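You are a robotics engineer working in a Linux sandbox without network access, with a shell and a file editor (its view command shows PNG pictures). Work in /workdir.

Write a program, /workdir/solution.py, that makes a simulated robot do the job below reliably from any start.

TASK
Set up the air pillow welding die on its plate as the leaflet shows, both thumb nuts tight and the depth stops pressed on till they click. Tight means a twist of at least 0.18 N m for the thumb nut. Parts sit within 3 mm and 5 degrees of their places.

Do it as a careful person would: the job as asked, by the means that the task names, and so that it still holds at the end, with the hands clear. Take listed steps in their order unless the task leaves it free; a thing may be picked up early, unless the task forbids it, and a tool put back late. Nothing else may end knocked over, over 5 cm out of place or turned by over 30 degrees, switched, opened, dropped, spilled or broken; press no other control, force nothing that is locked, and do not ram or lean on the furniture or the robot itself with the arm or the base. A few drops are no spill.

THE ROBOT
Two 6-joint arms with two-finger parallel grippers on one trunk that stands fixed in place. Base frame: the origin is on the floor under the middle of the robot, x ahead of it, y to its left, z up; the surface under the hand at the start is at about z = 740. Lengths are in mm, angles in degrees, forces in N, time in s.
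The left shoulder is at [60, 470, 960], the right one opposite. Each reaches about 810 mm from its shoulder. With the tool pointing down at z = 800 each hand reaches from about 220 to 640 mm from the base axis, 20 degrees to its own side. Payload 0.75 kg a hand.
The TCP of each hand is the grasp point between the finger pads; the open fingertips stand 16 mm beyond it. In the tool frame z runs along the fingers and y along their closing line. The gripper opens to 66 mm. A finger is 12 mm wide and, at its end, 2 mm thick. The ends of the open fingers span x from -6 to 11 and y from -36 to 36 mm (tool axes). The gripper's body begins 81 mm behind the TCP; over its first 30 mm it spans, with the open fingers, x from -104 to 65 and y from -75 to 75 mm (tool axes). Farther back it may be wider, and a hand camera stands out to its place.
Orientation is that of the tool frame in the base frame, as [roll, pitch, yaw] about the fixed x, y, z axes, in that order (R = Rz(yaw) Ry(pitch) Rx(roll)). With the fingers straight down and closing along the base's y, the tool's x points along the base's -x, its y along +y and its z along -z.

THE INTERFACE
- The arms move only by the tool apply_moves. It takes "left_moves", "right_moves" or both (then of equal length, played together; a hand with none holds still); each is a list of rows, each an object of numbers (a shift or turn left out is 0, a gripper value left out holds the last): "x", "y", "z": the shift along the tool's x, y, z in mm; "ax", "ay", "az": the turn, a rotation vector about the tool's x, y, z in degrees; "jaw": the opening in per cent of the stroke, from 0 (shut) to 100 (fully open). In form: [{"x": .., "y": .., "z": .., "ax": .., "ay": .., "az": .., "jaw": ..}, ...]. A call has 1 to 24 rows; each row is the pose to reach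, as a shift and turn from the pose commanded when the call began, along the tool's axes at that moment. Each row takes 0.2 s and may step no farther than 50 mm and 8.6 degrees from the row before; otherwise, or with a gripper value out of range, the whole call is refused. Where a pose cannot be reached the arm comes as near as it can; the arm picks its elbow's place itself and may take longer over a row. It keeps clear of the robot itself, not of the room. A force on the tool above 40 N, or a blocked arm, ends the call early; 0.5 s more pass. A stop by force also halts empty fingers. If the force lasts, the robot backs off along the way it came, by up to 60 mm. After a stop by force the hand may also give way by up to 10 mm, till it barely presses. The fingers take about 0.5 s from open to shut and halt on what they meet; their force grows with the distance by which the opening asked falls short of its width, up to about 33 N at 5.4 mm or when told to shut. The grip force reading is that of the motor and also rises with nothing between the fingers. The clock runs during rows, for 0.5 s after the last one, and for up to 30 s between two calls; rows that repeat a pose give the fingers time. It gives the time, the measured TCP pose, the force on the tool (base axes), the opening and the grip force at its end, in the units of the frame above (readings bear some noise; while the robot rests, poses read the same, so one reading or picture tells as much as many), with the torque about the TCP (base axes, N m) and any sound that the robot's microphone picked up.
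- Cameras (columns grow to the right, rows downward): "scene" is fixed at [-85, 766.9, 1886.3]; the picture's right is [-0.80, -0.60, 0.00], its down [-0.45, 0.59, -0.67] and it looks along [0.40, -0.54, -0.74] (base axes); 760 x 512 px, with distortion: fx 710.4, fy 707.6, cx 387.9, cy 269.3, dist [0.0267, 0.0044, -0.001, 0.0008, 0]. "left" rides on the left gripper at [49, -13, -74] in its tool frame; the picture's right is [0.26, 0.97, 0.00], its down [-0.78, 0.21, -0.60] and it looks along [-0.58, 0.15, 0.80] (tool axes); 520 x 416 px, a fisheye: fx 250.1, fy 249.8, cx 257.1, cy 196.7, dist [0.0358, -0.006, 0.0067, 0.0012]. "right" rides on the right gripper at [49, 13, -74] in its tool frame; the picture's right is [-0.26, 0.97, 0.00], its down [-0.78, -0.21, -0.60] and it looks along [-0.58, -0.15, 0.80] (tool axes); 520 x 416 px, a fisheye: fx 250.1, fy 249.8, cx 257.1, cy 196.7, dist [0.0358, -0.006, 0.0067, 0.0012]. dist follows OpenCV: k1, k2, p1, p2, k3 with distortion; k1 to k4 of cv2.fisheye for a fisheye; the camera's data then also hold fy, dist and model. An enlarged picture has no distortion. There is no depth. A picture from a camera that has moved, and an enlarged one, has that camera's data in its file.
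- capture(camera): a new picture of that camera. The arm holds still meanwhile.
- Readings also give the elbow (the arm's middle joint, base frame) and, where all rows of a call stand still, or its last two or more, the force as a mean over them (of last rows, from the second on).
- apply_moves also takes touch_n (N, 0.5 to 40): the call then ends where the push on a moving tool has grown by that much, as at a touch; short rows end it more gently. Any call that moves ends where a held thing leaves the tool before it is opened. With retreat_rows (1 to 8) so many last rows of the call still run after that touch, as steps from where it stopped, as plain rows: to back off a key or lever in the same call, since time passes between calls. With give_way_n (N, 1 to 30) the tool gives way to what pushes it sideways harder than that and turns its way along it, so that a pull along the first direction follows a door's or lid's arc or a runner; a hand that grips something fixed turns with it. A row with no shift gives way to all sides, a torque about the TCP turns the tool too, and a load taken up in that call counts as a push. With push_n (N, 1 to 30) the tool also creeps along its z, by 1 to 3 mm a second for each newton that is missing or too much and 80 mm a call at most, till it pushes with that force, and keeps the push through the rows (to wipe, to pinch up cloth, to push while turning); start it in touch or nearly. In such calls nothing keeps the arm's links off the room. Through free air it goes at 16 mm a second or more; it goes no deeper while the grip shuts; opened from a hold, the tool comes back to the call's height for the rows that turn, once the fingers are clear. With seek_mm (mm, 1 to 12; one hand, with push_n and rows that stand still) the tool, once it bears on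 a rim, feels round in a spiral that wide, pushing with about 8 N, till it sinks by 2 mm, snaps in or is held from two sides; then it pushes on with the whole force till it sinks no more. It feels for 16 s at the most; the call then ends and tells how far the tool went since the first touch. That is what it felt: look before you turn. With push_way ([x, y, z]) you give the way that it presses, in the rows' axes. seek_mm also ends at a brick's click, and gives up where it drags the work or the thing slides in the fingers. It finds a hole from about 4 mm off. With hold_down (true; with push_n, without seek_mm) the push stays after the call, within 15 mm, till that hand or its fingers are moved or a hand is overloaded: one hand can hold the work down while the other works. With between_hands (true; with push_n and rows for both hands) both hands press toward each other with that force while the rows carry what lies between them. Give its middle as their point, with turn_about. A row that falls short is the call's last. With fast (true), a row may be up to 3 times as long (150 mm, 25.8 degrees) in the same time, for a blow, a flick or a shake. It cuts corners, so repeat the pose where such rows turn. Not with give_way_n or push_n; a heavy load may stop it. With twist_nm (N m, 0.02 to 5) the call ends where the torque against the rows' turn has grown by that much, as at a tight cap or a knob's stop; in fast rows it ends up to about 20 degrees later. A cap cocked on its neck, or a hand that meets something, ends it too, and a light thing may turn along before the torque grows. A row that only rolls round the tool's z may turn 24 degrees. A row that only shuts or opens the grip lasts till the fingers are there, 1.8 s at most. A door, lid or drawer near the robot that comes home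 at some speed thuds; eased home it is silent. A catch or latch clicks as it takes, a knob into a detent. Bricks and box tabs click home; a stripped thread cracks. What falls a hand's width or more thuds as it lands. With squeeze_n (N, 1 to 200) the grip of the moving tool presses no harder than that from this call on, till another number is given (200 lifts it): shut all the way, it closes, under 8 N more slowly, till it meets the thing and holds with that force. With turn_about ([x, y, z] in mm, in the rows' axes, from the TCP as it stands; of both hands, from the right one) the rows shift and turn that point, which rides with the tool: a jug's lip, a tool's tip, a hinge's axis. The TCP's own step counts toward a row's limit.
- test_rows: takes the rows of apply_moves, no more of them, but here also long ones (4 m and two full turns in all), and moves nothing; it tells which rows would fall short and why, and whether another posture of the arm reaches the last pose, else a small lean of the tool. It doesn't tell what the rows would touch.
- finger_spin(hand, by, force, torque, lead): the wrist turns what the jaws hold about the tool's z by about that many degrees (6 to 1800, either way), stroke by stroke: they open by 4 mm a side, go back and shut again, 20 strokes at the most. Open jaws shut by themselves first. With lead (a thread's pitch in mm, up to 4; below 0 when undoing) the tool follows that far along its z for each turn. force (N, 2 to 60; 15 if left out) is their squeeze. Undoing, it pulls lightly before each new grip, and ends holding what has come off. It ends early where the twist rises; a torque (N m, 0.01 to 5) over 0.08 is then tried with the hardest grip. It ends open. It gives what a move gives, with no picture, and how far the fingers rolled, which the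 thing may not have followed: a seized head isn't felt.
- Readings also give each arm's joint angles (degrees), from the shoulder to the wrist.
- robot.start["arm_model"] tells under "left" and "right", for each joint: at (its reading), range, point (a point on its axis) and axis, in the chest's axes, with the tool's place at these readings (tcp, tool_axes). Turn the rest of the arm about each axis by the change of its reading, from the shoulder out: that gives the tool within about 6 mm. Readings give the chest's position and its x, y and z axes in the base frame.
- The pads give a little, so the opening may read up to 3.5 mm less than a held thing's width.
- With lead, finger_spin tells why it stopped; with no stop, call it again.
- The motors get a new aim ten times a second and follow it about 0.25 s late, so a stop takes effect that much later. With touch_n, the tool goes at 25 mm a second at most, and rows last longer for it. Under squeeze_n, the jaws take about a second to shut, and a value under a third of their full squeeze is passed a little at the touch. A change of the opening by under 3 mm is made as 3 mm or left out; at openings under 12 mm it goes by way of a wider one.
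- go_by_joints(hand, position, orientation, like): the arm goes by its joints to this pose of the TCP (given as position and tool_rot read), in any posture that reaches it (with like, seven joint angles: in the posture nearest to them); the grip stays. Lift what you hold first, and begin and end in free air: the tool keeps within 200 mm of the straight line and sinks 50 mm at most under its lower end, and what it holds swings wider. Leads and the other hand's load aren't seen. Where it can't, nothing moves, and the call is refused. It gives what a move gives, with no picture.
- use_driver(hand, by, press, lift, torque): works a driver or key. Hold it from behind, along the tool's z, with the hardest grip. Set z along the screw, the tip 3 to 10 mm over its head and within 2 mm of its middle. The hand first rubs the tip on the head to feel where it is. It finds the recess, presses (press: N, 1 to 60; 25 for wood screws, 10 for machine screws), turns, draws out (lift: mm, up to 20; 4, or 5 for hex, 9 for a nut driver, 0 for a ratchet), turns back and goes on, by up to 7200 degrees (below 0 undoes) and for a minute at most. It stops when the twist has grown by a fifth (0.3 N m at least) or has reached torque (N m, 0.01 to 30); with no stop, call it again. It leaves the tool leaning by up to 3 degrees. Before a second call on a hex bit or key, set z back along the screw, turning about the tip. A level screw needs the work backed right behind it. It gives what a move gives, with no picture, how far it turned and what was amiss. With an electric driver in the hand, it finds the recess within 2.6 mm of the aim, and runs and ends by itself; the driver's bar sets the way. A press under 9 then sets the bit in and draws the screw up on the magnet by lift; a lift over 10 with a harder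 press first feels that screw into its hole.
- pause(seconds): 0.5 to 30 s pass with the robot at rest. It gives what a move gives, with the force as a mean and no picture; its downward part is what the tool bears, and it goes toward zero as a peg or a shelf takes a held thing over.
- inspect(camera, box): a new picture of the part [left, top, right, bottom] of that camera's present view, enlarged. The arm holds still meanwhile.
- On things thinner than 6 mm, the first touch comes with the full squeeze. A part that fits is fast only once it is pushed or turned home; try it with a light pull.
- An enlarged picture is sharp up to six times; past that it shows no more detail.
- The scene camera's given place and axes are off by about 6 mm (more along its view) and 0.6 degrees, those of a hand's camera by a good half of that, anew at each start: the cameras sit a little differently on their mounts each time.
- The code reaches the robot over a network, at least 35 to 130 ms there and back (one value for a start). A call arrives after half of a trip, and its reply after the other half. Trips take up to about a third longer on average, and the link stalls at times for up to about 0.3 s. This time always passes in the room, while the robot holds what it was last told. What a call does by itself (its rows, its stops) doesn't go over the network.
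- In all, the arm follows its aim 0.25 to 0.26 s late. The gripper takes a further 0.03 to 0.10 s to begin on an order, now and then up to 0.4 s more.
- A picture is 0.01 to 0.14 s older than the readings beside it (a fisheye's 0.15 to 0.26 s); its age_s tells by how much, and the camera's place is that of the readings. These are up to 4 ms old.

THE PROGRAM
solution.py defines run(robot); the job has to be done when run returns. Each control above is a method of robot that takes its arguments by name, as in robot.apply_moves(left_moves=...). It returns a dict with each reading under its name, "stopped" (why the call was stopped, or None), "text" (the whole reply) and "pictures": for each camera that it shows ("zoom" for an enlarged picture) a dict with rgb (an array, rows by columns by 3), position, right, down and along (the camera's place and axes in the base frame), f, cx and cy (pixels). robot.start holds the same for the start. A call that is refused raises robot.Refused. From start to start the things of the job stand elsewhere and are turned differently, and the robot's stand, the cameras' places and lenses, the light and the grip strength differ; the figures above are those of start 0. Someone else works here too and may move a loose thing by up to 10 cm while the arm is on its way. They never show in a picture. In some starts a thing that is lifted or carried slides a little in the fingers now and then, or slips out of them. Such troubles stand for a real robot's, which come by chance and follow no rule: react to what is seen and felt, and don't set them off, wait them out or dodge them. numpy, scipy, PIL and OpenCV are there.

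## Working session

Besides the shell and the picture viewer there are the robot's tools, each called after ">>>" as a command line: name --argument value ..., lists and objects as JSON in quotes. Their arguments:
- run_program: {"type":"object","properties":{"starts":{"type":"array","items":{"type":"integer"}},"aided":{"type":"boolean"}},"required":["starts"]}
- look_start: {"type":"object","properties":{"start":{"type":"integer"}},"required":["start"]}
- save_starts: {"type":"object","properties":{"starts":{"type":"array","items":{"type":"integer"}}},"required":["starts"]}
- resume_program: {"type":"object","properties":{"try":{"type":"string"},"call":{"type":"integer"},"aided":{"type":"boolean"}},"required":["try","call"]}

Start 0 reads:
time_s: 0.0
left_position: [341.9, 240.5, 1043.7]
left_tool_rot: [179.2, -0.8, 179.8]
left_wrist_force: [0.3, 0.1, 0.0]
left_moment: [0.02, -0.02, 0.04]
left_width: 66.0
left_finger_force: 0.0
left_joint angles: [39.2, 1.6, 0.0, 91.3, 0.0, 88.3, 38.9]
left_elbow: [113.0, 427.0, 1258.1]
right_position: [372.2, -655.6, 1060.6]
right_tool_rot: [179.4, -1.4, 179.9]
right_wrist_force: [-0.5, -0.4, -0.7]
right_moment: [-0.01, -0.02, 0.01]
right_width: 66.0
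right_finger_force: 0.1
right_joint angles: [-30.6, 1.8, 0.0, 87.7, -0.2, 92.1, -30.6]
right_elbow: [119.0, -505.1, 1258.1]
chest position: [0.0, -0.0, 960.0]
chest axes: [[1.0, -0.0002, 0.0], [0.0002, 1.0, 0.0], [0.0, 0.0, 1.0]]
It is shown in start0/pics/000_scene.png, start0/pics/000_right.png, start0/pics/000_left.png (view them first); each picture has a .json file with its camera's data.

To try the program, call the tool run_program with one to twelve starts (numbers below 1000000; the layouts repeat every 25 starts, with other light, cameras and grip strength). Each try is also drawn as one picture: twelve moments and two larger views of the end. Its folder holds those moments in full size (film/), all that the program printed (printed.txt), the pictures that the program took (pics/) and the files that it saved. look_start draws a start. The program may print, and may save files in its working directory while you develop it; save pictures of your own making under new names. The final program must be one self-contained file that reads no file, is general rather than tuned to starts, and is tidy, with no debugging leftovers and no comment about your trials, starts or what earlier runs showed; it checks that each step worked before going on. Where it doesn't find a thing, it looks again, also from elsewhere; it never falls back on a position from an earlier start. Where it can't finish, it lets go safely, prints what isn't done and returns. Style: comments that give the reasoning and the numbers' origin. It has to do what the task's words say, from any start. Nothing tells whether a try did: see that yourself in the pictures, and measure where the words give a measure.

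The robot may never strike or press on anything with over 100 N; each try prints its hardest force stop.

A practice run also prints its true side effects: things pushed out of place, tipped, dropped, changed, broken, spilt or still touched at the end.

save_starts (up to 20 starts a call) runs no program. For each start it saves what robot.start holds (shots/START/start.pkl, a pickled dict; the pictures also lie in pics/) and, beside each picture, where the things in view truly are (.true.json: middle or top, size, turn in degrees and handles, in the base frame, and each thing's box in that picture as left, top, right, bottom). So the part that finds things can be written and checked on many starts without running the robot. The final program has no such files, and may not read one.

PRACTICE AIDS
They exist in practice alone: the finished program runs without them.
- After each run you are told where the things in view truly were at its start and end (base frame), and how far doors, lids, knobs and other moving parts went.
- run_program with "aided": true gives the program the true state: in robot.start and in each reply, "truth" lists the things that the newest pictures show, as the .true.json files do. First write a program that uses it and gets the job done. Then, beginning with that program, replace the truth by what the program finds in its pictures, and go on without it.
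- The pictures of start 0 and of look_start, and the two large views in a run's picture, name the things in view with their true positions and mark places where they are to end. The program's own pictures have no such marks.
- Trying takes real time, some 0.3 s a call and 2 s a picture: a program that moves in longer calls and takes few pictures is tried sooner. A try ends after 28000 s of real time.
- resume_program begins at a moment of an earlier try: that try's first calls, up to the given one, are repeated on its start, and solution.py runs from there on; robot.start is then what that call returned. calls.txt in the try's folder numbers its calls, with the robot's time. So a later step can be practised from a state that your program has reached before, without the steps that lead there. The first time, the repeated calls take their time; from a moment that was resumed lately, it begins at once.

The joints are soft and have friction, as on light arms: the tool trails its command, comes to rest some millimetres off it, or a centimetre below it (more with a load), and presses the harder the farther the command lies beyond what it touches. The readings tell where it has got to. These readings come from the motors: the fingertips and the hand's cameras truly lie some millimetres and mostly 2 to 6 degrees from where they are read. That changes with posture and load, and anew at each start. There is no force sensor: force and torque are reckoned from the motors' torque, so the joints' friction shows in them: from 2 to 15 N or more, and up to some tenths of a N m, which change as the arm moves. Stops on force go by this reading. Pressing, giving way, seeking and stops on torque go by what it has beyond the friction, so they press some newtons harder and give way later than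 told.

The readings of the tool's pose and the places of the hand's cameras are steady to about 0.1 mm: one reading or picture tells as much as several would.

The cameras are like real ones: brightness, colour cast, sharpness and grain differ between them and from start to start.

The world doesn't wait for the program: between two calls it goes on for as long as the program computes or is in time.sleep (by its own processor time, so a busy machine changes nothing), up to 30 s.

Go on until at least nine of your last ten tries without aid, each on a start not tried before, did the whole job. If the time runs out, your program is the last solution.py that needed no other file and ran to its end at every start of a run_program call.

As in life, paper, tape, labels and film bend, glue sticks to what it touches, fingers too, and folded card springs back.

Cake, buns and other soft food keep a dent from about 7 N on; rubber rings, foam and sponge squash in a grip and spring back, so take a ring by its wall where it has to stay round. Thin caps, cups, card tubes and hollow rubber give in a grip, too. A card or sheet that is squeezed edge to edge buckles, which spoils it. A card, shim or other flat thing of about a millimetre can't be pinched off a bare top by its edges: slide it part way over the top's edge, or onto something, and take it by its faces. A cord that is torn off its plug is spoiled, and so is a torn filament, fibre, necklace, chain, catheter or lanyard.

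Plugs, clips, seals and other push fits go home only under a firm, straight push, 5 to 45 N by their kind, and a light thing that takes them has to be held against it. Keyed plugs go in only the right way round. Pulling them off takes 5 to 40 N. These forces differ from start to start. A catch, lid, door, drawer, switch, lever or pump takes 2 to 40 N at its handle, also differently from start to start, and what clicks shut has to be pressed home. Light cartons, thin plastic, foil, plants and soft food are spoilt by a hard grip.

```bash
cd /workdir; ls -laR . | head -50; cat start0/pics/*.json; nproc; free -g; python3 -c "import cv2, numpy, scipy; print(cv2.__version__, numpy.__version__, scipy.__version__)"
```

```text
.:
total 16
drwxr-xr-x  4 agent agent 4096 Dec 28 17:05 .
drwxr-xr-x 22 root  root  4096 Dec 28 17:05 ..
drwxr-xr-x  2 agent agent 4096 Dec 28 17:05 pics
drwxr-xr-x  3 agent agent 4096 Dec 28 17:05 start0

./pics:
total 8
drwxr-xr-x 2 agent agent 4096 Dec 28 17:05 .
drwxr-xr-x 4 agent agent 4096 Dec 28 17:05 ..

./start0:
total 12
drwxr-xr-x 3 agent agent 4096 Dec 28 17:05 .
drwxr-xr-x 4 agent agent 4096 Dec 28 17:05 ..
drwxr-xr-x 2 agent agent 4096 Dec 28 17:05 pics

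./start0/pics:
total 1092
drwxr-xr-x 2 agent agent   4096 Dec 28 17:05 .
drwxr-xr-x 3 agent agent   4096 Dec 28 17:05 ..
-rw-r--r-- 1 agent agent    270 Jan  1  1970 000_left.json
-rw-r--r-- 1 agent agent 306284 Jan  1  1970 000_left.png
-rw-r--r-- 1 agent agent    272 Jan  1  1970 000_right.json
-rw-r--r-- 1 agent agent 281481 Jan  1  1970 000_right.png
-rw-r--r-- 1 agent agent    273 Jan  1  1970 000_scene.json
-rw-r--r-- 1 agent agent 505763 Jan  1  1970 000_scene.png
{"position": [294.4, 226.3, 1118.7], "right": [-0.2509, 0.9678, 0.0173], "down": [0.7852, 0.1931, 0.5884], "along": [0.5662, 0.1612, -0.8084], "f": 250.1, "cx": 257.1, "cy": 196.7, "fy": 249.8, "dist": [0.0358, -0.006, 0.0067, 0.0012], "model": "fisheye", "age_s": 0.17}{"position": [325.2, -643.8, 1136.5], "right": [0.2583, 0.9661, 0.0053], "down": [0.7898, -0.2143, 0.5747], "along": [0.5562, -0.1443, -0.8184], "f": 250.1, "cx": 257.1, "cy": 196.7, "fy": 249.8, "dist": [0.0358, -0.006, 0.0067, 0.0012], "model": "fisheye", "age_s": 0.23}{"position": [-85.0, 766.9, 1886.3], "right": [-0.799, -0.6013, 0.0], "down": [-0.4464, 0.5933, -0.6699], "along": [0.4028, -0.5353, -0.7425], "f": 710.4, "cx": 387.9, "cy": 269.3, "fy": 707.6, "dist": [0.0267, 0.0044, -0.001, 0.0008, 0], "model": "radial", "age_s": 0.025}2
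               total        used        free      shared  buff/cache   available
Mem:               3           0           3           0           0           3
Swap:              0           0           0
4.12.0 2.3.5 1.16.1
```

View /workdir/start0/pics/000_scene.png

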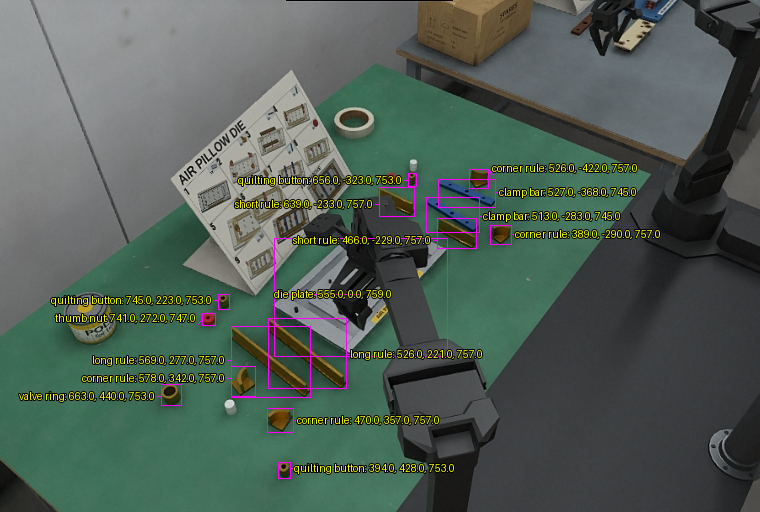

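View /workdir/start0/pics/000_right.png

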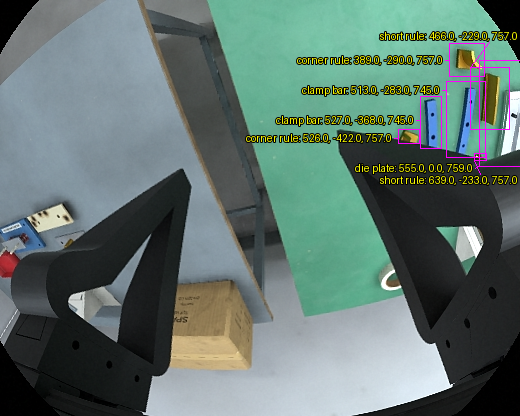

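View /workdir/start0/pics/000_left.png

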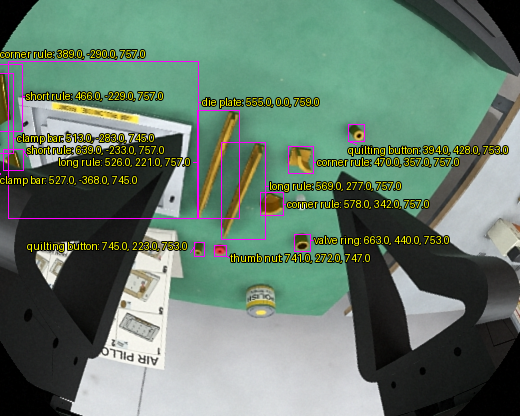

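>>> save_starts --starts '[0,1,2,3,4,5,6,7,8,9,10,11,12,13,14,15,16,17,18,19]'

```text
shots/0: start.pkl, pics/000_scene.true.json, pics/000_right.true.json, pics/000_left.true.json
shots/1: start.pkl, pics/000_scene.true.json, pics/000_right.true.json, pics/000_left.true.json
shots/2: start.pkl, pics/000_scene.true.json, pics/000_right.true.json, pics/000_left.true.json
shots/3: start.pkl, pics/000_scene.true.json, pics/000_right.true.json, pics/000_left.true.json
shots/4: start.pkl, pics/000_scene.true.json, pics/000_right.true.json, pics/000_left.true.json
shots/5: start.pkl, pics/000_scene.true.json, pics/000_right.true.json, pics/000_left.true.json
shots/6: start.pkl, pics/000_scene.true.json, pics/000_right.true.json, pics/000_left.true.json
shots/7: start.pkl, pics/000_scene.true.json, pics/000_right.true.json, pics/000_left.true.json
shots/8: start.pkl, pics/000_scene.true.json, pics/000_right.true.json, pics/000_left.true.json
shots/9: start.pkl, pics/000_scene.true.json, pics/000_right.true.json, pics/000_left.true.json
shots/10: start.pkl, pics/000_scene.true.json, pics/000_right.true.json, pics/000_left.true.json
shots/11: start.pkl, pics/000_scene.true.json, pics/000_right.true.json, pics/000_left.true.json
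shots/12: start.pkl, pics/000_scene.true.json, pics/000_right.true.json, pics/000_left.true.json
shots/13: start.pkl, pics/000_scene.true.json, pics/000_right.true.json, pics/000_left.true.json
shots/14: start.pkl, pics/000_scene.true.json, pics/000_right.true.json, pics/000_left.true.json
shots/15: start.pkl, pics/000_scene.true.json, pics/000_right.true.json, pics/000_left.true.json
shots/16: start.pkl, pics/000_scene.true.json, pics/000_right.true.json, pics/000_left.true.json
shots/17: start.pkl, pics/000_scene.true.json, pics/000_right.true.json, pics/000_left.true.json
shots/18: start.pkl, pics/000_scene.true.json, pics/000_right.true.json, pics/000_left.true.json
shots/19: start.pkl, pics/000_scene.true.json, pics/000_right.true.json, pics/000_left.true.json
```

```bash
cd /workdir; ls -R shots/0; cat shots/0/pics/000_scene.true.json; echo; python3 -c "
import pickle
d=pickle.load(open('shots/0/start.pkl','rb'))
for k,v in d.items():
    if k=='pictures':
        for c,p in v.items(): print(c,{kk:(vv if kk!='rgb' else vv.shape) for kk,vv in p.items()})
    else: print(k,':',v)
"
```

```text
shots/0:
pics
start.pkl

shots/0/pics:
000_left.json
000_left.png
000_left.true.json
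000_right.json
000_right.png
000_right.true.json
000_scene.json
000_scene.png
000_scene.true.json
{"time_s": 0.0, "things": [{"name": "die plate", "centre": [555.0, 0.0, 759.0], "size": [344.0, 200.0, 39.0], "yaw": -90.0, "tilt": 0, "foot_top_z": [740.0, 779.0], "box": [274, 238, 447, 356]}, {"name": "corner rule", "centre": [470.0, 357.0, 757.0], "size": [34.0, 34.0, 34.0], "yaw": -83.0, "tilt": 0, "foot_top_z": [740.0, 774.0], "box": [267, 408, 293, 432]}, {"name": "corner rule", "centre": [578.0, 342.0, 757.0], "size": [34.0, 34.0, 34.0], "yaw": -13.0, "tilt": 0, "foot_top_z": [740.0, 774.0], "box": [231, 366, 255, 396]}, {"name": "corner rule", "centre": [389.0, -290.0, 757.0], "size": [34.0, 34.0, 34.0], "yaw": -99.0, "tilt": 0, "foot_top_z": [740.0, 774.0], "box": [490, 225, 511, 244]}, {"name": "corner rule", "centre": [526.0, -422.0, 757.0], "size": [34.0, 34.0, 34.0], "yaw": 62.0, "tilt": 0, "foot_top_z": [740.0, 774.0], "box": [469, 169, 488, 188]}, {"name": "long rule", "centre": [526.0, 221.0, 757.0], "size": [206.0, 16.0, 34.0], "yaw": -5.0, "tilt": 0, "foot_top_z": [740.0, 774.0], "box": [268, 318, 346, 388]}, {"name": "short rule", "centre": [466.0, -229.0, 757.0], "size": [96.0, 16.0, 34.0], "yaw": -1.0, "tilt": 0, "foot_top_z": [740.0, 774.0], "box": [437, 218, 476, 248]}, {"name": "clamp bar", "centre": [513.0, -283.0, 745.0], "size": [20.0, 142.0, 10.0], "yaw": -97.0, "tilt": 0, "foot_top_z": [740.0, 750.0], "box": [426, 197, 479, 232]}, {"name": "long rule", "centre": [569.0, 277.0, 757.0], "size": [206.0, 16.0, 34.0], "yaw": -4.0, "tilt": 0, "foot_top_z": [740.0, 774.0], "box": [231, 326, 310, 397]}, {"name": "short rule", "centre": [639.0, -233.0, 757.0], "size": [96.0, 16.0, 34.0], "yaw": 1.0, "tilt": 0, "foot_top_z": [740.0, 774.0], "box": [379, 187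, 414, 216]}, {"name": "clamp bar", "centre": [527.0, -368.0, 745.0], "size": [20.0, 142.0, 10.0], "yaw": -86.0, "tilt": 0, "foot_top_z": [740.0, 750.0], "box": [438, 179, 495, 207]}, {"name": "valve ring", "centre": [663.0, 440.0, 753.0], "size": [30.0, 30.0, 26.0], "yaw": -81.0, "tilt": 0, "foot_top_z": [740.0, 766.0], "box": [161, 384, 181, 405]}, {"name": "quilting button", "centre": [394.0, 428.0, 753.0], "size": [18.0, 18.0, 26.0], "yaw": -82.0, "tilt": 0, "foot_top_z": [740.0, 766.0], "box": [278, 462, 290, 478]}, {"name": "quilting button", "centre": [745.0, 223.0, 753.0], "size": [18.0, 18.0, 26.0], "yaw": -77.0, "tilt": 0, "foot_top_z": [740.0, 766.0], "box": [218, 294, 229, 309]}, {"name": "quilting button", "centre": [656.0, -323.0, 753.0], "size": [18.0, 18.0, 26.0], "yaw": -120.0, "tilt": 0, "foot_top_z": [740.0, 766.0], "box": [408, 173, 416, 186]}, {"name": "thumb nut", "centre": [741.0, 272.0, 747.0], "size": [26.0, 26.0, 14.0], "yaw": -87.0, "tilt": 0, "foot_top_z": [740.0, 754.0], "box": [202, 313, 215, 325]}]}
stopped : None
text : time_s: 0.0
left_position: [341.9, 240.5, 1043.7]
left_tool_rot: [179.2, -0.8, 179.8]
left_wrist_force: [0.3, 0.1, 0.0]
left_moment: [0.02, -0.02, 0.04]
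left_width: 66.0
left_finger_force: 0.0
left_joint angles: [39.2, 1.6, 0.0, 91.3, 0.0, 88.3, 38.9]
left_elbow: [113.0, 427.0, 1258.1]
right_position: [372.2, -655.6, 1060.6]
right_tool_rot: [179.4, -1.4, 179.9]
right_wrist_force: [-0.5, -0.4, -0.7]
right_moment: [-0.01, -0.02, 0.01]
right_width: 66.0
right_finger_force: 0.1
right_joint angles: [-30.6, 1.8, 0.0, 87.7, -0.2, 92.1, -30.6]
right_elbow: [119.0, -505.1, 1258.1]
chest position: [0.0, -0.0, 960.0]
chest axes: [[1.0, -0.0002, 0.0], [0.0002, 1.0, 0.0], [0.0, 0.0, 1.0]]
time_s : 0.0
left_position : [341.9, 240.5, 1043.7]
left_tool_rot : [179.2, -0.8, 179.8]
left_wrist_force : [0.3, 0.1, 0.0]
left_moment : [0.02, -0.02, 0.04]
left_width : 66.0
left_finger_force : 0.0
left_joint angles : [39.2, 1.6, 0.0, 91.3, 0.0, 88.3, 38.9]
left_elbow : [113.0, 427.0, 1258.1]
right_position : [372.2, -655.6, 1060.6]
right_tool_rot : [179.4, -1.4, 179.9]
right_wrist_force : [-0.5, -0.4, -0.7]
right_moment : [-0.01, -0.02, 0.01]
right_width : 66.0
right_finger_force : 0.1
right_joint angles : [-30.6, 1.8, 0.0, 87.7, -0.2, 92.1, -30.6]
right_elbow : [119.0, -505.1, 1258.1]
chest position : [0.0, -0.0, 960.0]
chest axes : [[1.0, -0.0002, 0.0], [0.0002, 1.0, 0.0], [0.0, 0.0, 1.0]]
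scene {'position': array([ -85. ,  766.9, 1886.3]), 'right': array([-0.799 , -0.6013,  0.    ]), 'down': array([-0.4464,  0.5933, -0.6699]), 'along': array([ 0.4028, -0.5353, -0.7425]), 'f': 710.4, 'cx': 387.9, 'cy': 269.3, 'fy': 707.6, 'dist': array([ 0.0267,  0.0044, -0.001 ,  0.0008,  0.    ]), 'model': 'radial', 'age_s': 0.025, 'rgb': (512, 760, 3)}
right {'position': array([ 325.2, -643.8, 1136.5]), 'right': array([0.2583, 0.9661, 0.0053]), 'down': array([ 0.7898, -0.2143,  0.5747]), 'along': array([ 0.5562, -0.1443, -0.8184]), 'f': 250.1, 'cx': 257.1, 'cy': 196.7, 'fy': 249.8, 'dist': array([ 0.0358, -0.006 ,  0.0067,  0.0012]), 'model': 'fisheye', 'age_s': 0.23, 'rgb': (416, 520, 3)}
left {'position': array([ 294.4,  226.3, 1118.7]), 'right': array([-0.2509,  0.9678,  0.0173]), 'down': array([0.7852, 0.1931, 0.5884]), 'along': array([ 0.5662,  0.1612, -0.8084]), 'f': 250.1, 'cx': 257.1, 'cy': 196.7, 'fy': 249.8, 'dist': array([ 0.0358, -0.006 ,  0.0067,  0.0012]), 'model': 'fisheye', 'age_s': 0.17, 'rgb': (416, 520, 3)}
arm_model : {'left': {'at': [39.19, 1.56, 0.0, 91.28, -0.03, 88.32, 38.92], 'range': [[-175.0, 175.0], [-104.0, 70.0], [0.0, 0.0], [2.0, 178.0], [-175.0, 175.0], [-105.0, 126.0], [-175.0, 175.0]], 'point': [[60.0, 470.0, -48.0], [60.0, 470.0, 0.0], [60.0, 470.0, 0.0], [112.5, 427.2, 298.3], [267.3, 301.0, 288.3], [344.7, 237.9, 283.4], [343.1, 239.3, 178.6]], 'axis': [[0.0, 0.0, -1.0], [0.6319, 0.7751, 0.0], [0.0, 0.0, 0.0], [0.6319, 0.7751, 0.0], [-0.7741, 0.6311, 0.0497], [0.6319, 0.7751, 0.0006], [0.0154, -0.0134, 0.9998]], 'slides': [False, False, False, False, False, False, False], 'tcp': [341.7, 240.6, 83.7], 'tool_axes': [[-0.9999, 0.0039, 0.0147], [0.0041, 0.9999, 0.0133], [-0.0146, 0.0133, -0.9998]]}, 'right': {'at': [-30.63, 1.8, 0.0, 87.72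, -0.21, 92.09, -30.61], 'range': [[-175.0, 175.0], [-104.0, 70.0], [0.0, 0.0], [2.0, 178.0], [-175.0, 175.0], [-105.0, 126.0], [-175.0, 175.0]], 'point': [[60.0, -470.0, -48.1], [60.0, -470.0, 0.0], [60.0, -470.0, 0.0], [119.3, -505.1, 298.0], [291.4, -607.0, 299.7], [377.5, -658.0, 300.5], [374.7, -656.8, 195.8]], 'axis': [[0.0, 0.0, 1.0], [0.5095, 0.8605, 0.0], [0.0, 0.0, 0.0], [0.5095, 0.8605, 0.0], [0.8605, -0.5095, 0.0084], [0.5095, 0.8605, -0.0037], [-0.026, 0.0111, -0.9996]], 'slides': [False, False, False, False, False, False, False], 'tcp': [372.4, -655.8, 100.8], 'tool_axes': [[-0.9997, 0.0012, 0.0253], [0.0014, 0.9999, 0.0111], [-0.0252, 0.0111, -0.9996]]}}
```

View /workdir/shots/0/pics/000_scene.png

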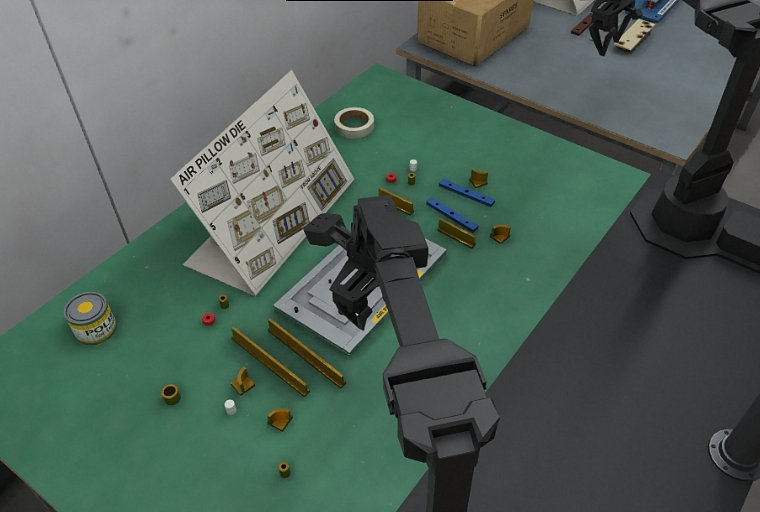

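```bash
cd /workdir; python3 -c "
import cv2, numpy as np
for g in range(2):
    ims=[cv2.imread(f'shots/{i}/pics/000_scene.png') for i in range(g*6+1,g*6+7)]
    cv2.imwrite(f'pics/m{g}.png', np.vstack([np.hstack(ims[i:i+2]) for i in (0,2,4)]))
"
python3 - <<'E'
import json,pickle
for i in range(20):
    T={}
    for c in ['scene','left','right']:
        for t in json.load(open(f'/workdir/shots/{i}/pics/000_{c}.true.json'))['things']:
            T[(t['name'],tuple(t['centre']))]=t
    d=pickle.load(open(f'/workdir/shots/{i}/start.pkl','rb'))
    print(i, d['left_position'], d['right_position'], d['pictures']['scene']['position'], d['chest position'])
    print('   ', '; '.join(f"{k[0]} {k[1][0]:.0f},{k[1][1]:.0f},{k[1][2]:.0f} {t['yaw']:.0f}" for k,t in sorted(T.items())))
E
```

```text
0 [341.9, 240.5, 1043.7] [372.2, -655.6, 1060.6] [ -85.   766.9 1886.3] [0.0, -0.0, 960.0]
    clamp bar 513,-283,745 -97; clamp bar 527,-368,745 -86; corner rule 389,-290,757 -99; corner rule 470,357,757 -83; corner rule 526,-422,757 62; corner rule 578,342,757 -13; die plate 555,0,759 -90; long rule 526,221,757 -5; long rule 569,277,757 -4; quilting button 394,428,753 -82; quilting button 656,-323,753 -120; quilting button 745,223,753 -77; short rule 466,-229,757 -1; short rule 639,-233,757 1; thumb nut 741,272,747 -87; valve ring 663,440,753 -81
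1 [374.7, 245.5, 1072.6] [279.8, -72.1, 1075.3] [ 280.8  791.5 1402.1] [-0.2, -0.0, 960.1]
    clamp bar 450,-274,745 -69; clamp bar 525,-335,745 -90; corner rule 383,369,757 -58; corner rule 446,-384,757 -87; corner rule 537,356,757 14; corner rule 543,-428,757 66; die plate 555,0,759 -90; long rule 503,298,757 -1; long rule 571,236,757 -3; quilting button 474,426,753 -88; quilting button 618,-289,753 -123; quilting button 695,145,753 -86; short rule 424,-213,757 1; short rule 612,-227,757 6; thumb nut 682,340,747 -123; valve ring 557,446,753 -114
2 [349.4, 229.3, 1049.0] [345.0, -68.9, 988.4] [ 374.3  734.3 1553. ] [0.0, -0.1, 960.2]
    clamp bar 532,-276,745 -90; clamp bar 596,-224,745 -86; corner rule 358,-326,757 -57; corner rule 359,232,757 -67; corner rule 577,340,757 -6; corner rule 587,-414,757 59; die plate 555,0,759 -90; long rule 564,225,757 1; long rule 565,292,757 2; quilting button 450,414,753 -99; quilting button 635,-311,753 -58; quilting button 705,244,753 -83; short rule 450,-223,757 20; short rule 729,-171,757 -12; thumb nut 699,315,747 -95; valve ring 539,429,753 -98
3 [352.2, 226.9, 1076.0] [336.2, -105.2, 983.6] [  83.5 -620.1 1950.1] [-0.1, -0.1, 959.9]
    clamp bar 430,-280,745 -89; clamp bar 533,-328,745 -99; corner rule 364,253,757 -61; corner rule 399,-345,757 -111; corner rule 522,-405,757 96; corner rule 523,348,757 -21; die plate 555,0,759 -90; long rule 518,225,757 8; long rule 559,295,757 -2; quilting button 598,371,753 -60; quilting button 656,-336,753 -90; quilting button 745,258,753 -77; short rule 454,-236,757 -5; short rule 604,-219,757 -3; thumb nut 742,310,747 -64; valve ring 622,420,753 -80
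4 [359.0, 213.1, 975.6] [347.5, -54.9, 979.4] [ -15.  -590.2 1970.8] [-0.1, -0.1, 960.0]
    clamp bar 460,-255,745 -80; clamp bar 492,-351,745 -79; corner rule 389,305,757 -84; corner rule 464,-430,757 -77; corner rule 481,351,757 10; corner rule 522,-428,757 102; die plate 555,0,759 -90; long rule 556,219,757 -1; long rule 566,280,757 15; quilting button 431,426,753 -100; quilting button 648,-231,753 -93; quilting button 705,156,753 -62; short rule 370,-106,757 -19; short rule 724,-210,757 -7; thumb nut 731,287,747 -91; valve ring 595,453,753 -88
5 [391.2, 267.0, 1020.8] [340.4, -88.4, 1030.0] [ 111.3 -409.6 1697.6] [-0.0, -0.0, 960.1]
    clamp bar 465,-288,745 -90; clamp bar 510,-355,745 -93; corner rule 384,330,757 -66; corner rule 478,-406,757 -116; corner rule 549,350,757 15; corner rule 579,-409,757 106; die plate 555,0,759 -90; long rule 520,232,757 -7; long rule 548,295,757 2; quilting button 491,424,753 -117; quilting button 641,-225,753 -71; quilting button 707,153,753 -94; short rule 391,-184,757 16; short rule 562,-225,757 10; thumb nut 738,325,747 -111; valve ring 568,432,753 -80
6 [368.4, 197.0, 992.3] [366.5, -664.9, 1040.8] [  48.5  666.4 1981.8] [-0.0, -0.1, 960.0]
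    clamp bar 435,-345,745 -81; clamp bar 460,-283,745 -80; corner rule 410,362,757 -96; corner rule 451,-429,757 58; corner rule 506,350,757 -11; corner rule 594,-447,757 -90; die plate 555,0,759 -90; long rule 502,234,757 -8; long rule 554,294,757 5; quilting button 348,329,753 -123; quilting button 557,-351,753 -126; quilting button 631,227,753 -88; short rule 509,-213,757 -4; short rule 641,-232,757 2; thumb nut 688,169,747 -84; valve ring 579,350,753 -113
7 [353.6, 223.4, 1007.0] [337.9, -99.6, 1010.5] [  99.8  870.6 1863.7] [-0.0, -0.0, 960.2]
    clamp bar 448,-345,745 -88; clamp bar 505,-281,745 -92; corner rule 383,-406,757 -109; corner rule 430,360,757 -71; corner rule 514,365,757 -3; corner rule 644,-427,757 111; die plate 555,0,759 -90; long rule 500,242,757 -5; long rule 573,302,757 3; quilting button 346,277,753 -76; quilting button 647,224,753 -128; quilting button 657,-336,753 -68; short rule 398,-228,757 -23; short rule 604,-206,757 7; thumb nut 728,279,747 -64; valve ring 626,427,753 -122
8 [357.8, 215.8, 1062.8] [343.9, -74.6, 1021.5] [ 478.8 -701.4 1595.3] [-0.0, -0.0, 959.9]
    clamp bar 491,-297,745 -89; clamp bar 531,-364,745 -92; corner rule 416,-407,757 -119; corner rule 422,366,757 -111; corner rule 510,342,757 2; corner rule 594,-441,757 59; die plate 555,0,759 -90; long rule 488,285,757 -1; long rule 554,225,757 6; quilting button 546,433,753 -71; quilting button 629,-315,753 -85; quilting button 726,226,753 -109; short rule 402,-224,757 -22; short rule 666,-216,757 26; thumb nut 729,300,747 -108; valve ring 580,389,753 -82
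9 [344.6, 236.8, 989.0] [338.9, -96.1, 1021.5] [  90.6 -396.1 1669.1] [-0.1, -0.1, 960.0]
    clamp bar 499,-370,745 -107; clamp bar 506,-296,745 -89; corner rule 388,-270,757 -112; corner rule 419,366,757 -110; corner rule 530,-443,757 112; corner rule 564,333,757 1; die plate 555,0,759 -90; long rule 473,223,757 -13; long rule 552,280,757 0; quilting button 469,324,753 -84; quilting button 546,-222,753 -90; quilting button 698,217,753 -123; short rule 443,-210,757 -6; short rule 666,-244,757 7; thumb nut 629,331,747 -120; valve ring 554,438,753 -88
10 [435.8, 322.6, 1049.6] [279.1, -75.0, 1063.3] [ 190.7 -741.4 1389.4] [0.0, 0.1, 960.1]
    clamp bar 538,-314,745 -90; clamp bar 542,-274,745 -88; corner rule 366,-298,757 -72; corner rule 453,346,757 -106; corner rule 543,356,757 -15; corner rule 583,-409,757 82; die plate 555,0,759 -90; long rule 468,252,757 0; long rule 535,291,757 -4; quilting button 391,303,753 -76; quilting button 725,216,753 -89; quilting button 758,-252,753 -96; short rule 410,-200,757 -1; short rule 568,-211,757 -12; thumb nut 704,275,747 -80; valve ring 542,429,753 -62
11 [401.4, 253.7, 1001.8] [345.4, -67.0, 989.0] [ 274.8  896.5 1194. ] [-0.1, 0.1, 959.8]
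    clamp bar 448,-261,745 -81; clamp bar 512,-335,745 -86; corner rule 398,-353,757 -100; corner rule 485,366,757 -74; corner rule 498,-429,757 102; corner rule 557,344,757 -3; die plate 555,0,759 -90; long rule 503,296,757 2; long rule 557,218,757 -1; quilting button 382,389,753 -68; quilting button 634,-303,753 -115; quilting button 748,224,753 -109; short rule 504,-207,757 0; short rule 664,-235,757 15; thumb nut 765,302,747 -92; valve ring 565,413,753 -74
12 [393.1, 296.2, 1050.3] [281.2, -63.9, 1072.7] [ 265.3 1193.4 1582.4] [0.1, -0.0, 960.1]
    clamp bar 526,-295,745 -91; clamp bar 536,-353,745 -83; corner rule 390,-413,757 -75; corner rule 537,344,757 -36; corner rule 584,-435,757 106; corner rule 584,226,757 -77; die plate 555,0,759 -90; long rule 445,249,757 1; long rule 561,295,757 0; quilting button 398,437,753 -125; quilting button 646,-288,753 -106; quilting button 656,207,753 -75; short rule 471,-224,757 24; short rule 687,-215,757 10; thumb nut 701,327,747 -115; valve ring 578,431,753 -110
13 [381.9, 255.1, 1016.2] [281.3, -62.6, 1059.3] [  45.4  597.8 1570.3] [-0.1, -0.2, 960.0]
    clamp bar 488,-361,745 -93; clamp bar 520,-281,745 -89; corner rule 396,361,757 -86; corner rule 400,-280,757 -93; corner rule 504,-416,757 58; corner rule 553,345,757 4; die plate 555,0,759 -90; long rule 519,297,757 -2; long rule 541,204,757 1; quilting button 413,412,753 -61; quilting button 676,242,753 -90; quilting button 735,-200,753 -105; short rule 380,-205,757 -28; short rule 548,-224,757 -11; thumb nut 661,301,747 -51; valve ring 630,431,753 -75
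14 [357.1, 216.7, 972.8] [284.2, -46.1, 1064.8] [  253.3 -1096.5  1594.4] [-0.1, -0.1, 960.1]
    clamp bar 534,-293,745 -89; clamp bar 561,-337,745 -89; corner rule 395,-375,757 -118; corner rule 409,374,757 -63; corner rule 475,-399,757 122; corner rule 496,347,757 17; die plate 555,0,759 -90; long rule 499,302,757 0; long rule 535,220,757 6; quilting button 545,434,753 -91; quilting button 710,214,753 -110; quilting button 755,-283,753 -107; short rule 514,-238,757 -9; short rule 680,-216,757 -14; thumb nut 646,325,747 -72; valve ring 625,438,753 -60
15 [367.4, 199.3, 1004.2] [348.0, -45.8, 981.5] [ 149.8 -737.1 1387.5] [0.1, 0.1, 959.8]
    clamp bar 502,-344,745 -84; clamp bar 506,-288,745 -96; corner rule 370,-275,757 -101; corner rule 438,357,757 -119; corner rule 508,-410,757 128; corner rule 516,362,757 -24; die plate 555,0,759 -90; long rule 503,218,757 6; long rule 522,280,757 -5; quilting button 578,373,753 -92; quilting button 615,-316,753 -105; quilting button 664,296,753 -127; short rule 493,-236,757 -9; short rule 620,-232,757 17; thumb nut 682,340,747 -102; valve ring 574,450,753 -83
16 [302.9, 183.9, 1080.0] [342.7, -79.7, 974.9] [ 140.   756.2 1411.1] [-0.1, -0.1, 960.0]
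    clamp bar 422,-352,745 -94; clamp bar 529,-296,745 -92; corner rule 393,-415,757 -73; corner rule 454,358,757 -82; corner rule 508,-410,757 61; corner rule 515,362,757 -18; die plate 555,0,759 -90; long rule 463,228,757 -13; long rule 545,297,757 6; quilting button 490,443,753 -57; quilting button 642,-223,753 -59; quilting button 667,248,753 -73; short rule 370,-159,757 -37; short rule 528,-230,757 -21; thumb nut 707,250,747 -89; valve ring 606,422,753 -111
17 [340.5, 242.3, 1041.5] [348.9, -44.0, 1027.2] [ 299.9  -50.1 1864.5] [-0.0, 0.0, 960.0]
    clamp bar 459,-277,745 -87; clamp bar 493,-324,745 -90; corner rule 362,255,757 -65; corner rule 429,-390,757 -112; corner rule 480,338,757 -4; corner rule 496,-433,757 116; die plate 555,0,759 -90; long rule 540,239,757 4; long rule 540,292,757 -2; quilting button 509,463,753 -116; quilting button 673,215,753 -70; quilting button 686,-191,753 -84; short rule 484,-218,757 3; short rule 611,-234,757 14; thumb nut 735,302,747 -105; valve ring 422,361,753 -59
18 [446.6, 305.2, 1020.2] [371.2, -656.3, 1037.1] [ -78.3 -558.2 1659.6] [-0.2, -0.0, 960.0]
    clamp bar 507,-270,745 -83; clamp bar 519,-360,745 -87; corner rule 383,362,757 -117; corner rule 408,-390,757 -76; corner rule 545,358,757 8; corner rule 553,-417,757 108; die plate 555,0,759 -90; long rule 478,217,757 10; long rule 533,282,757 0; quilting button 447,379,753 -87; quilting button 552,-199,753 -92; quilting button 687,134,753 -77; short rule 455,-224,757 1; short rule 673,-226,757 9; thumb nut 703,261,747 -76; valve ring 646,455,753 -126
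19 [372.6, 239.4, 972.8] [339.9, -92.1, 1004.2] [ 120.8 -313.5 2157.5] [-0.0, -0.1, 959.9]
    clamp bar 495,-312,745 -96; clamp bar 510,-258,745 -88; corner rule 406,359,757 -101; corner rule 453,-435,757 -88; corner rule 491,364,757 13; corner rule 513,-401,757 114; die plate 555,0,759 -90; long rule 437,227,757 -15; long rule 488,294,757 -5; quilting button 347,404,753 -99; quilting button 674,-336,753 -72; quilting button 686,160,753 -88; short rule 389,-215,757 -6; short rule 666,-234,757 -20; thumb nut 599,237,747 -96; valve ring 472,456,753 -95
```

View /workdir/pics/m0.png

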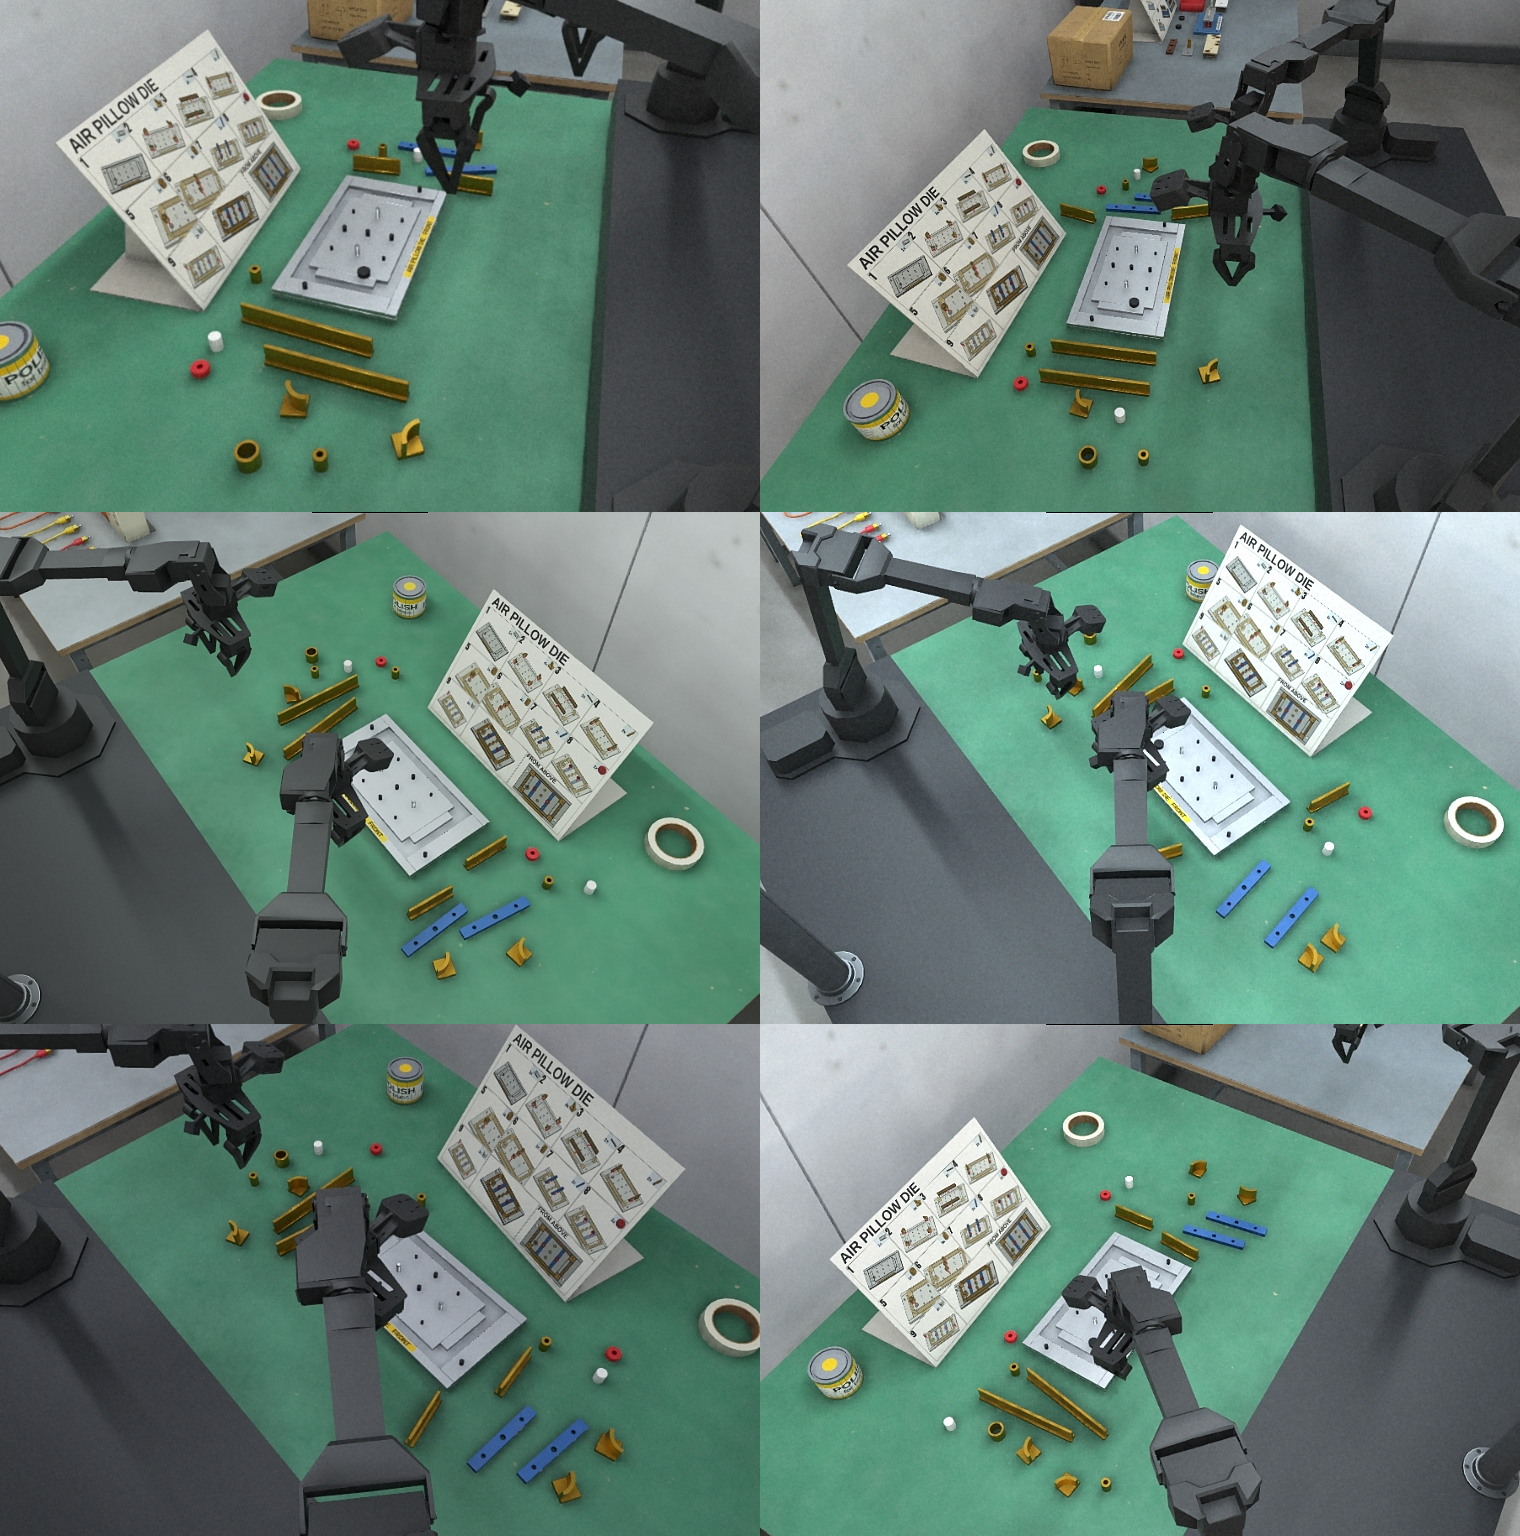

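```bash
cd /workdir; python3 -c "
import cv2, numpy as np
ims=[cv2.imread(f'shots/{i}/pics/000_scene.png') for i in (17,18,19,11,12,14)]
cv2.imwrite(f'pics/m1.png', np.vstack([np.hstack(ims[i:i+2]) for i in (0,2,4)]))
"
cat > solution.py <<'E'
import numpy as np, cv2
def proj(c,P):
    P=np.atleast_2d(P)-c['position']
    x=P@c['right']/(P@c['along']); y=P@c['down']/(P@c['along'])
    return np.stack([c['cx']+c['f']*x,c['cy']+c['f']*y],1)
def run(robot):
    print(robot.start.get('truth'))
    print([m for m in dir(robot)])
    r=robot.go_by_joints(hand='left',position=[300,450,1050],orientation=[180,0,180]); print(r['text'])
    r=robot.go_by_joints(hand='right',position=[300,-450,1050],orientation=[180,0,180]); print(r['text'])
    r=robot.capture(camera='scene'); print(r['text']); print(r.keys())
    c=r['pictures']['scene']
    for name,pts in dict(plate=[[455,-172,740],[655,172,740],[455,172,740],[655,-172,740]],leaf=[[700,-200,740],[700,200,740],[850,-200,1000],[850,200,1000]]).items():
        uv=proj(c,np.array(pts,float))
        b=[int(max(0,uv[:,0].min())),int(max(0,uv[:,1].min())),int(min(759,uv[:,0].max())),int(min(511,uv[:,1].max()))]
        r=robot.inspect(camera='scene',box=b); print(b,r['text'],r['pictures']['zoom']['rgb'].shape,{k:v for k,v in r['pictures']['zoom'].items() if k!='rgb'})
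        mx,my=(b[0]+b[2])//2,(b[1]+b[3])//2
        for bb in ([b[0],b[1],mx+10,my+10],[mx-10,b[1],b[2],my+10],[b[0],my-10,mx+10,b[3]],[mx-10,my-10,b[2],b[3]]):
            r=robot.inspect(camera='scene',box=bb);print(bb,r['pictures']['zoom']['rgb'].shape)
E
```

```text
(no output)
```

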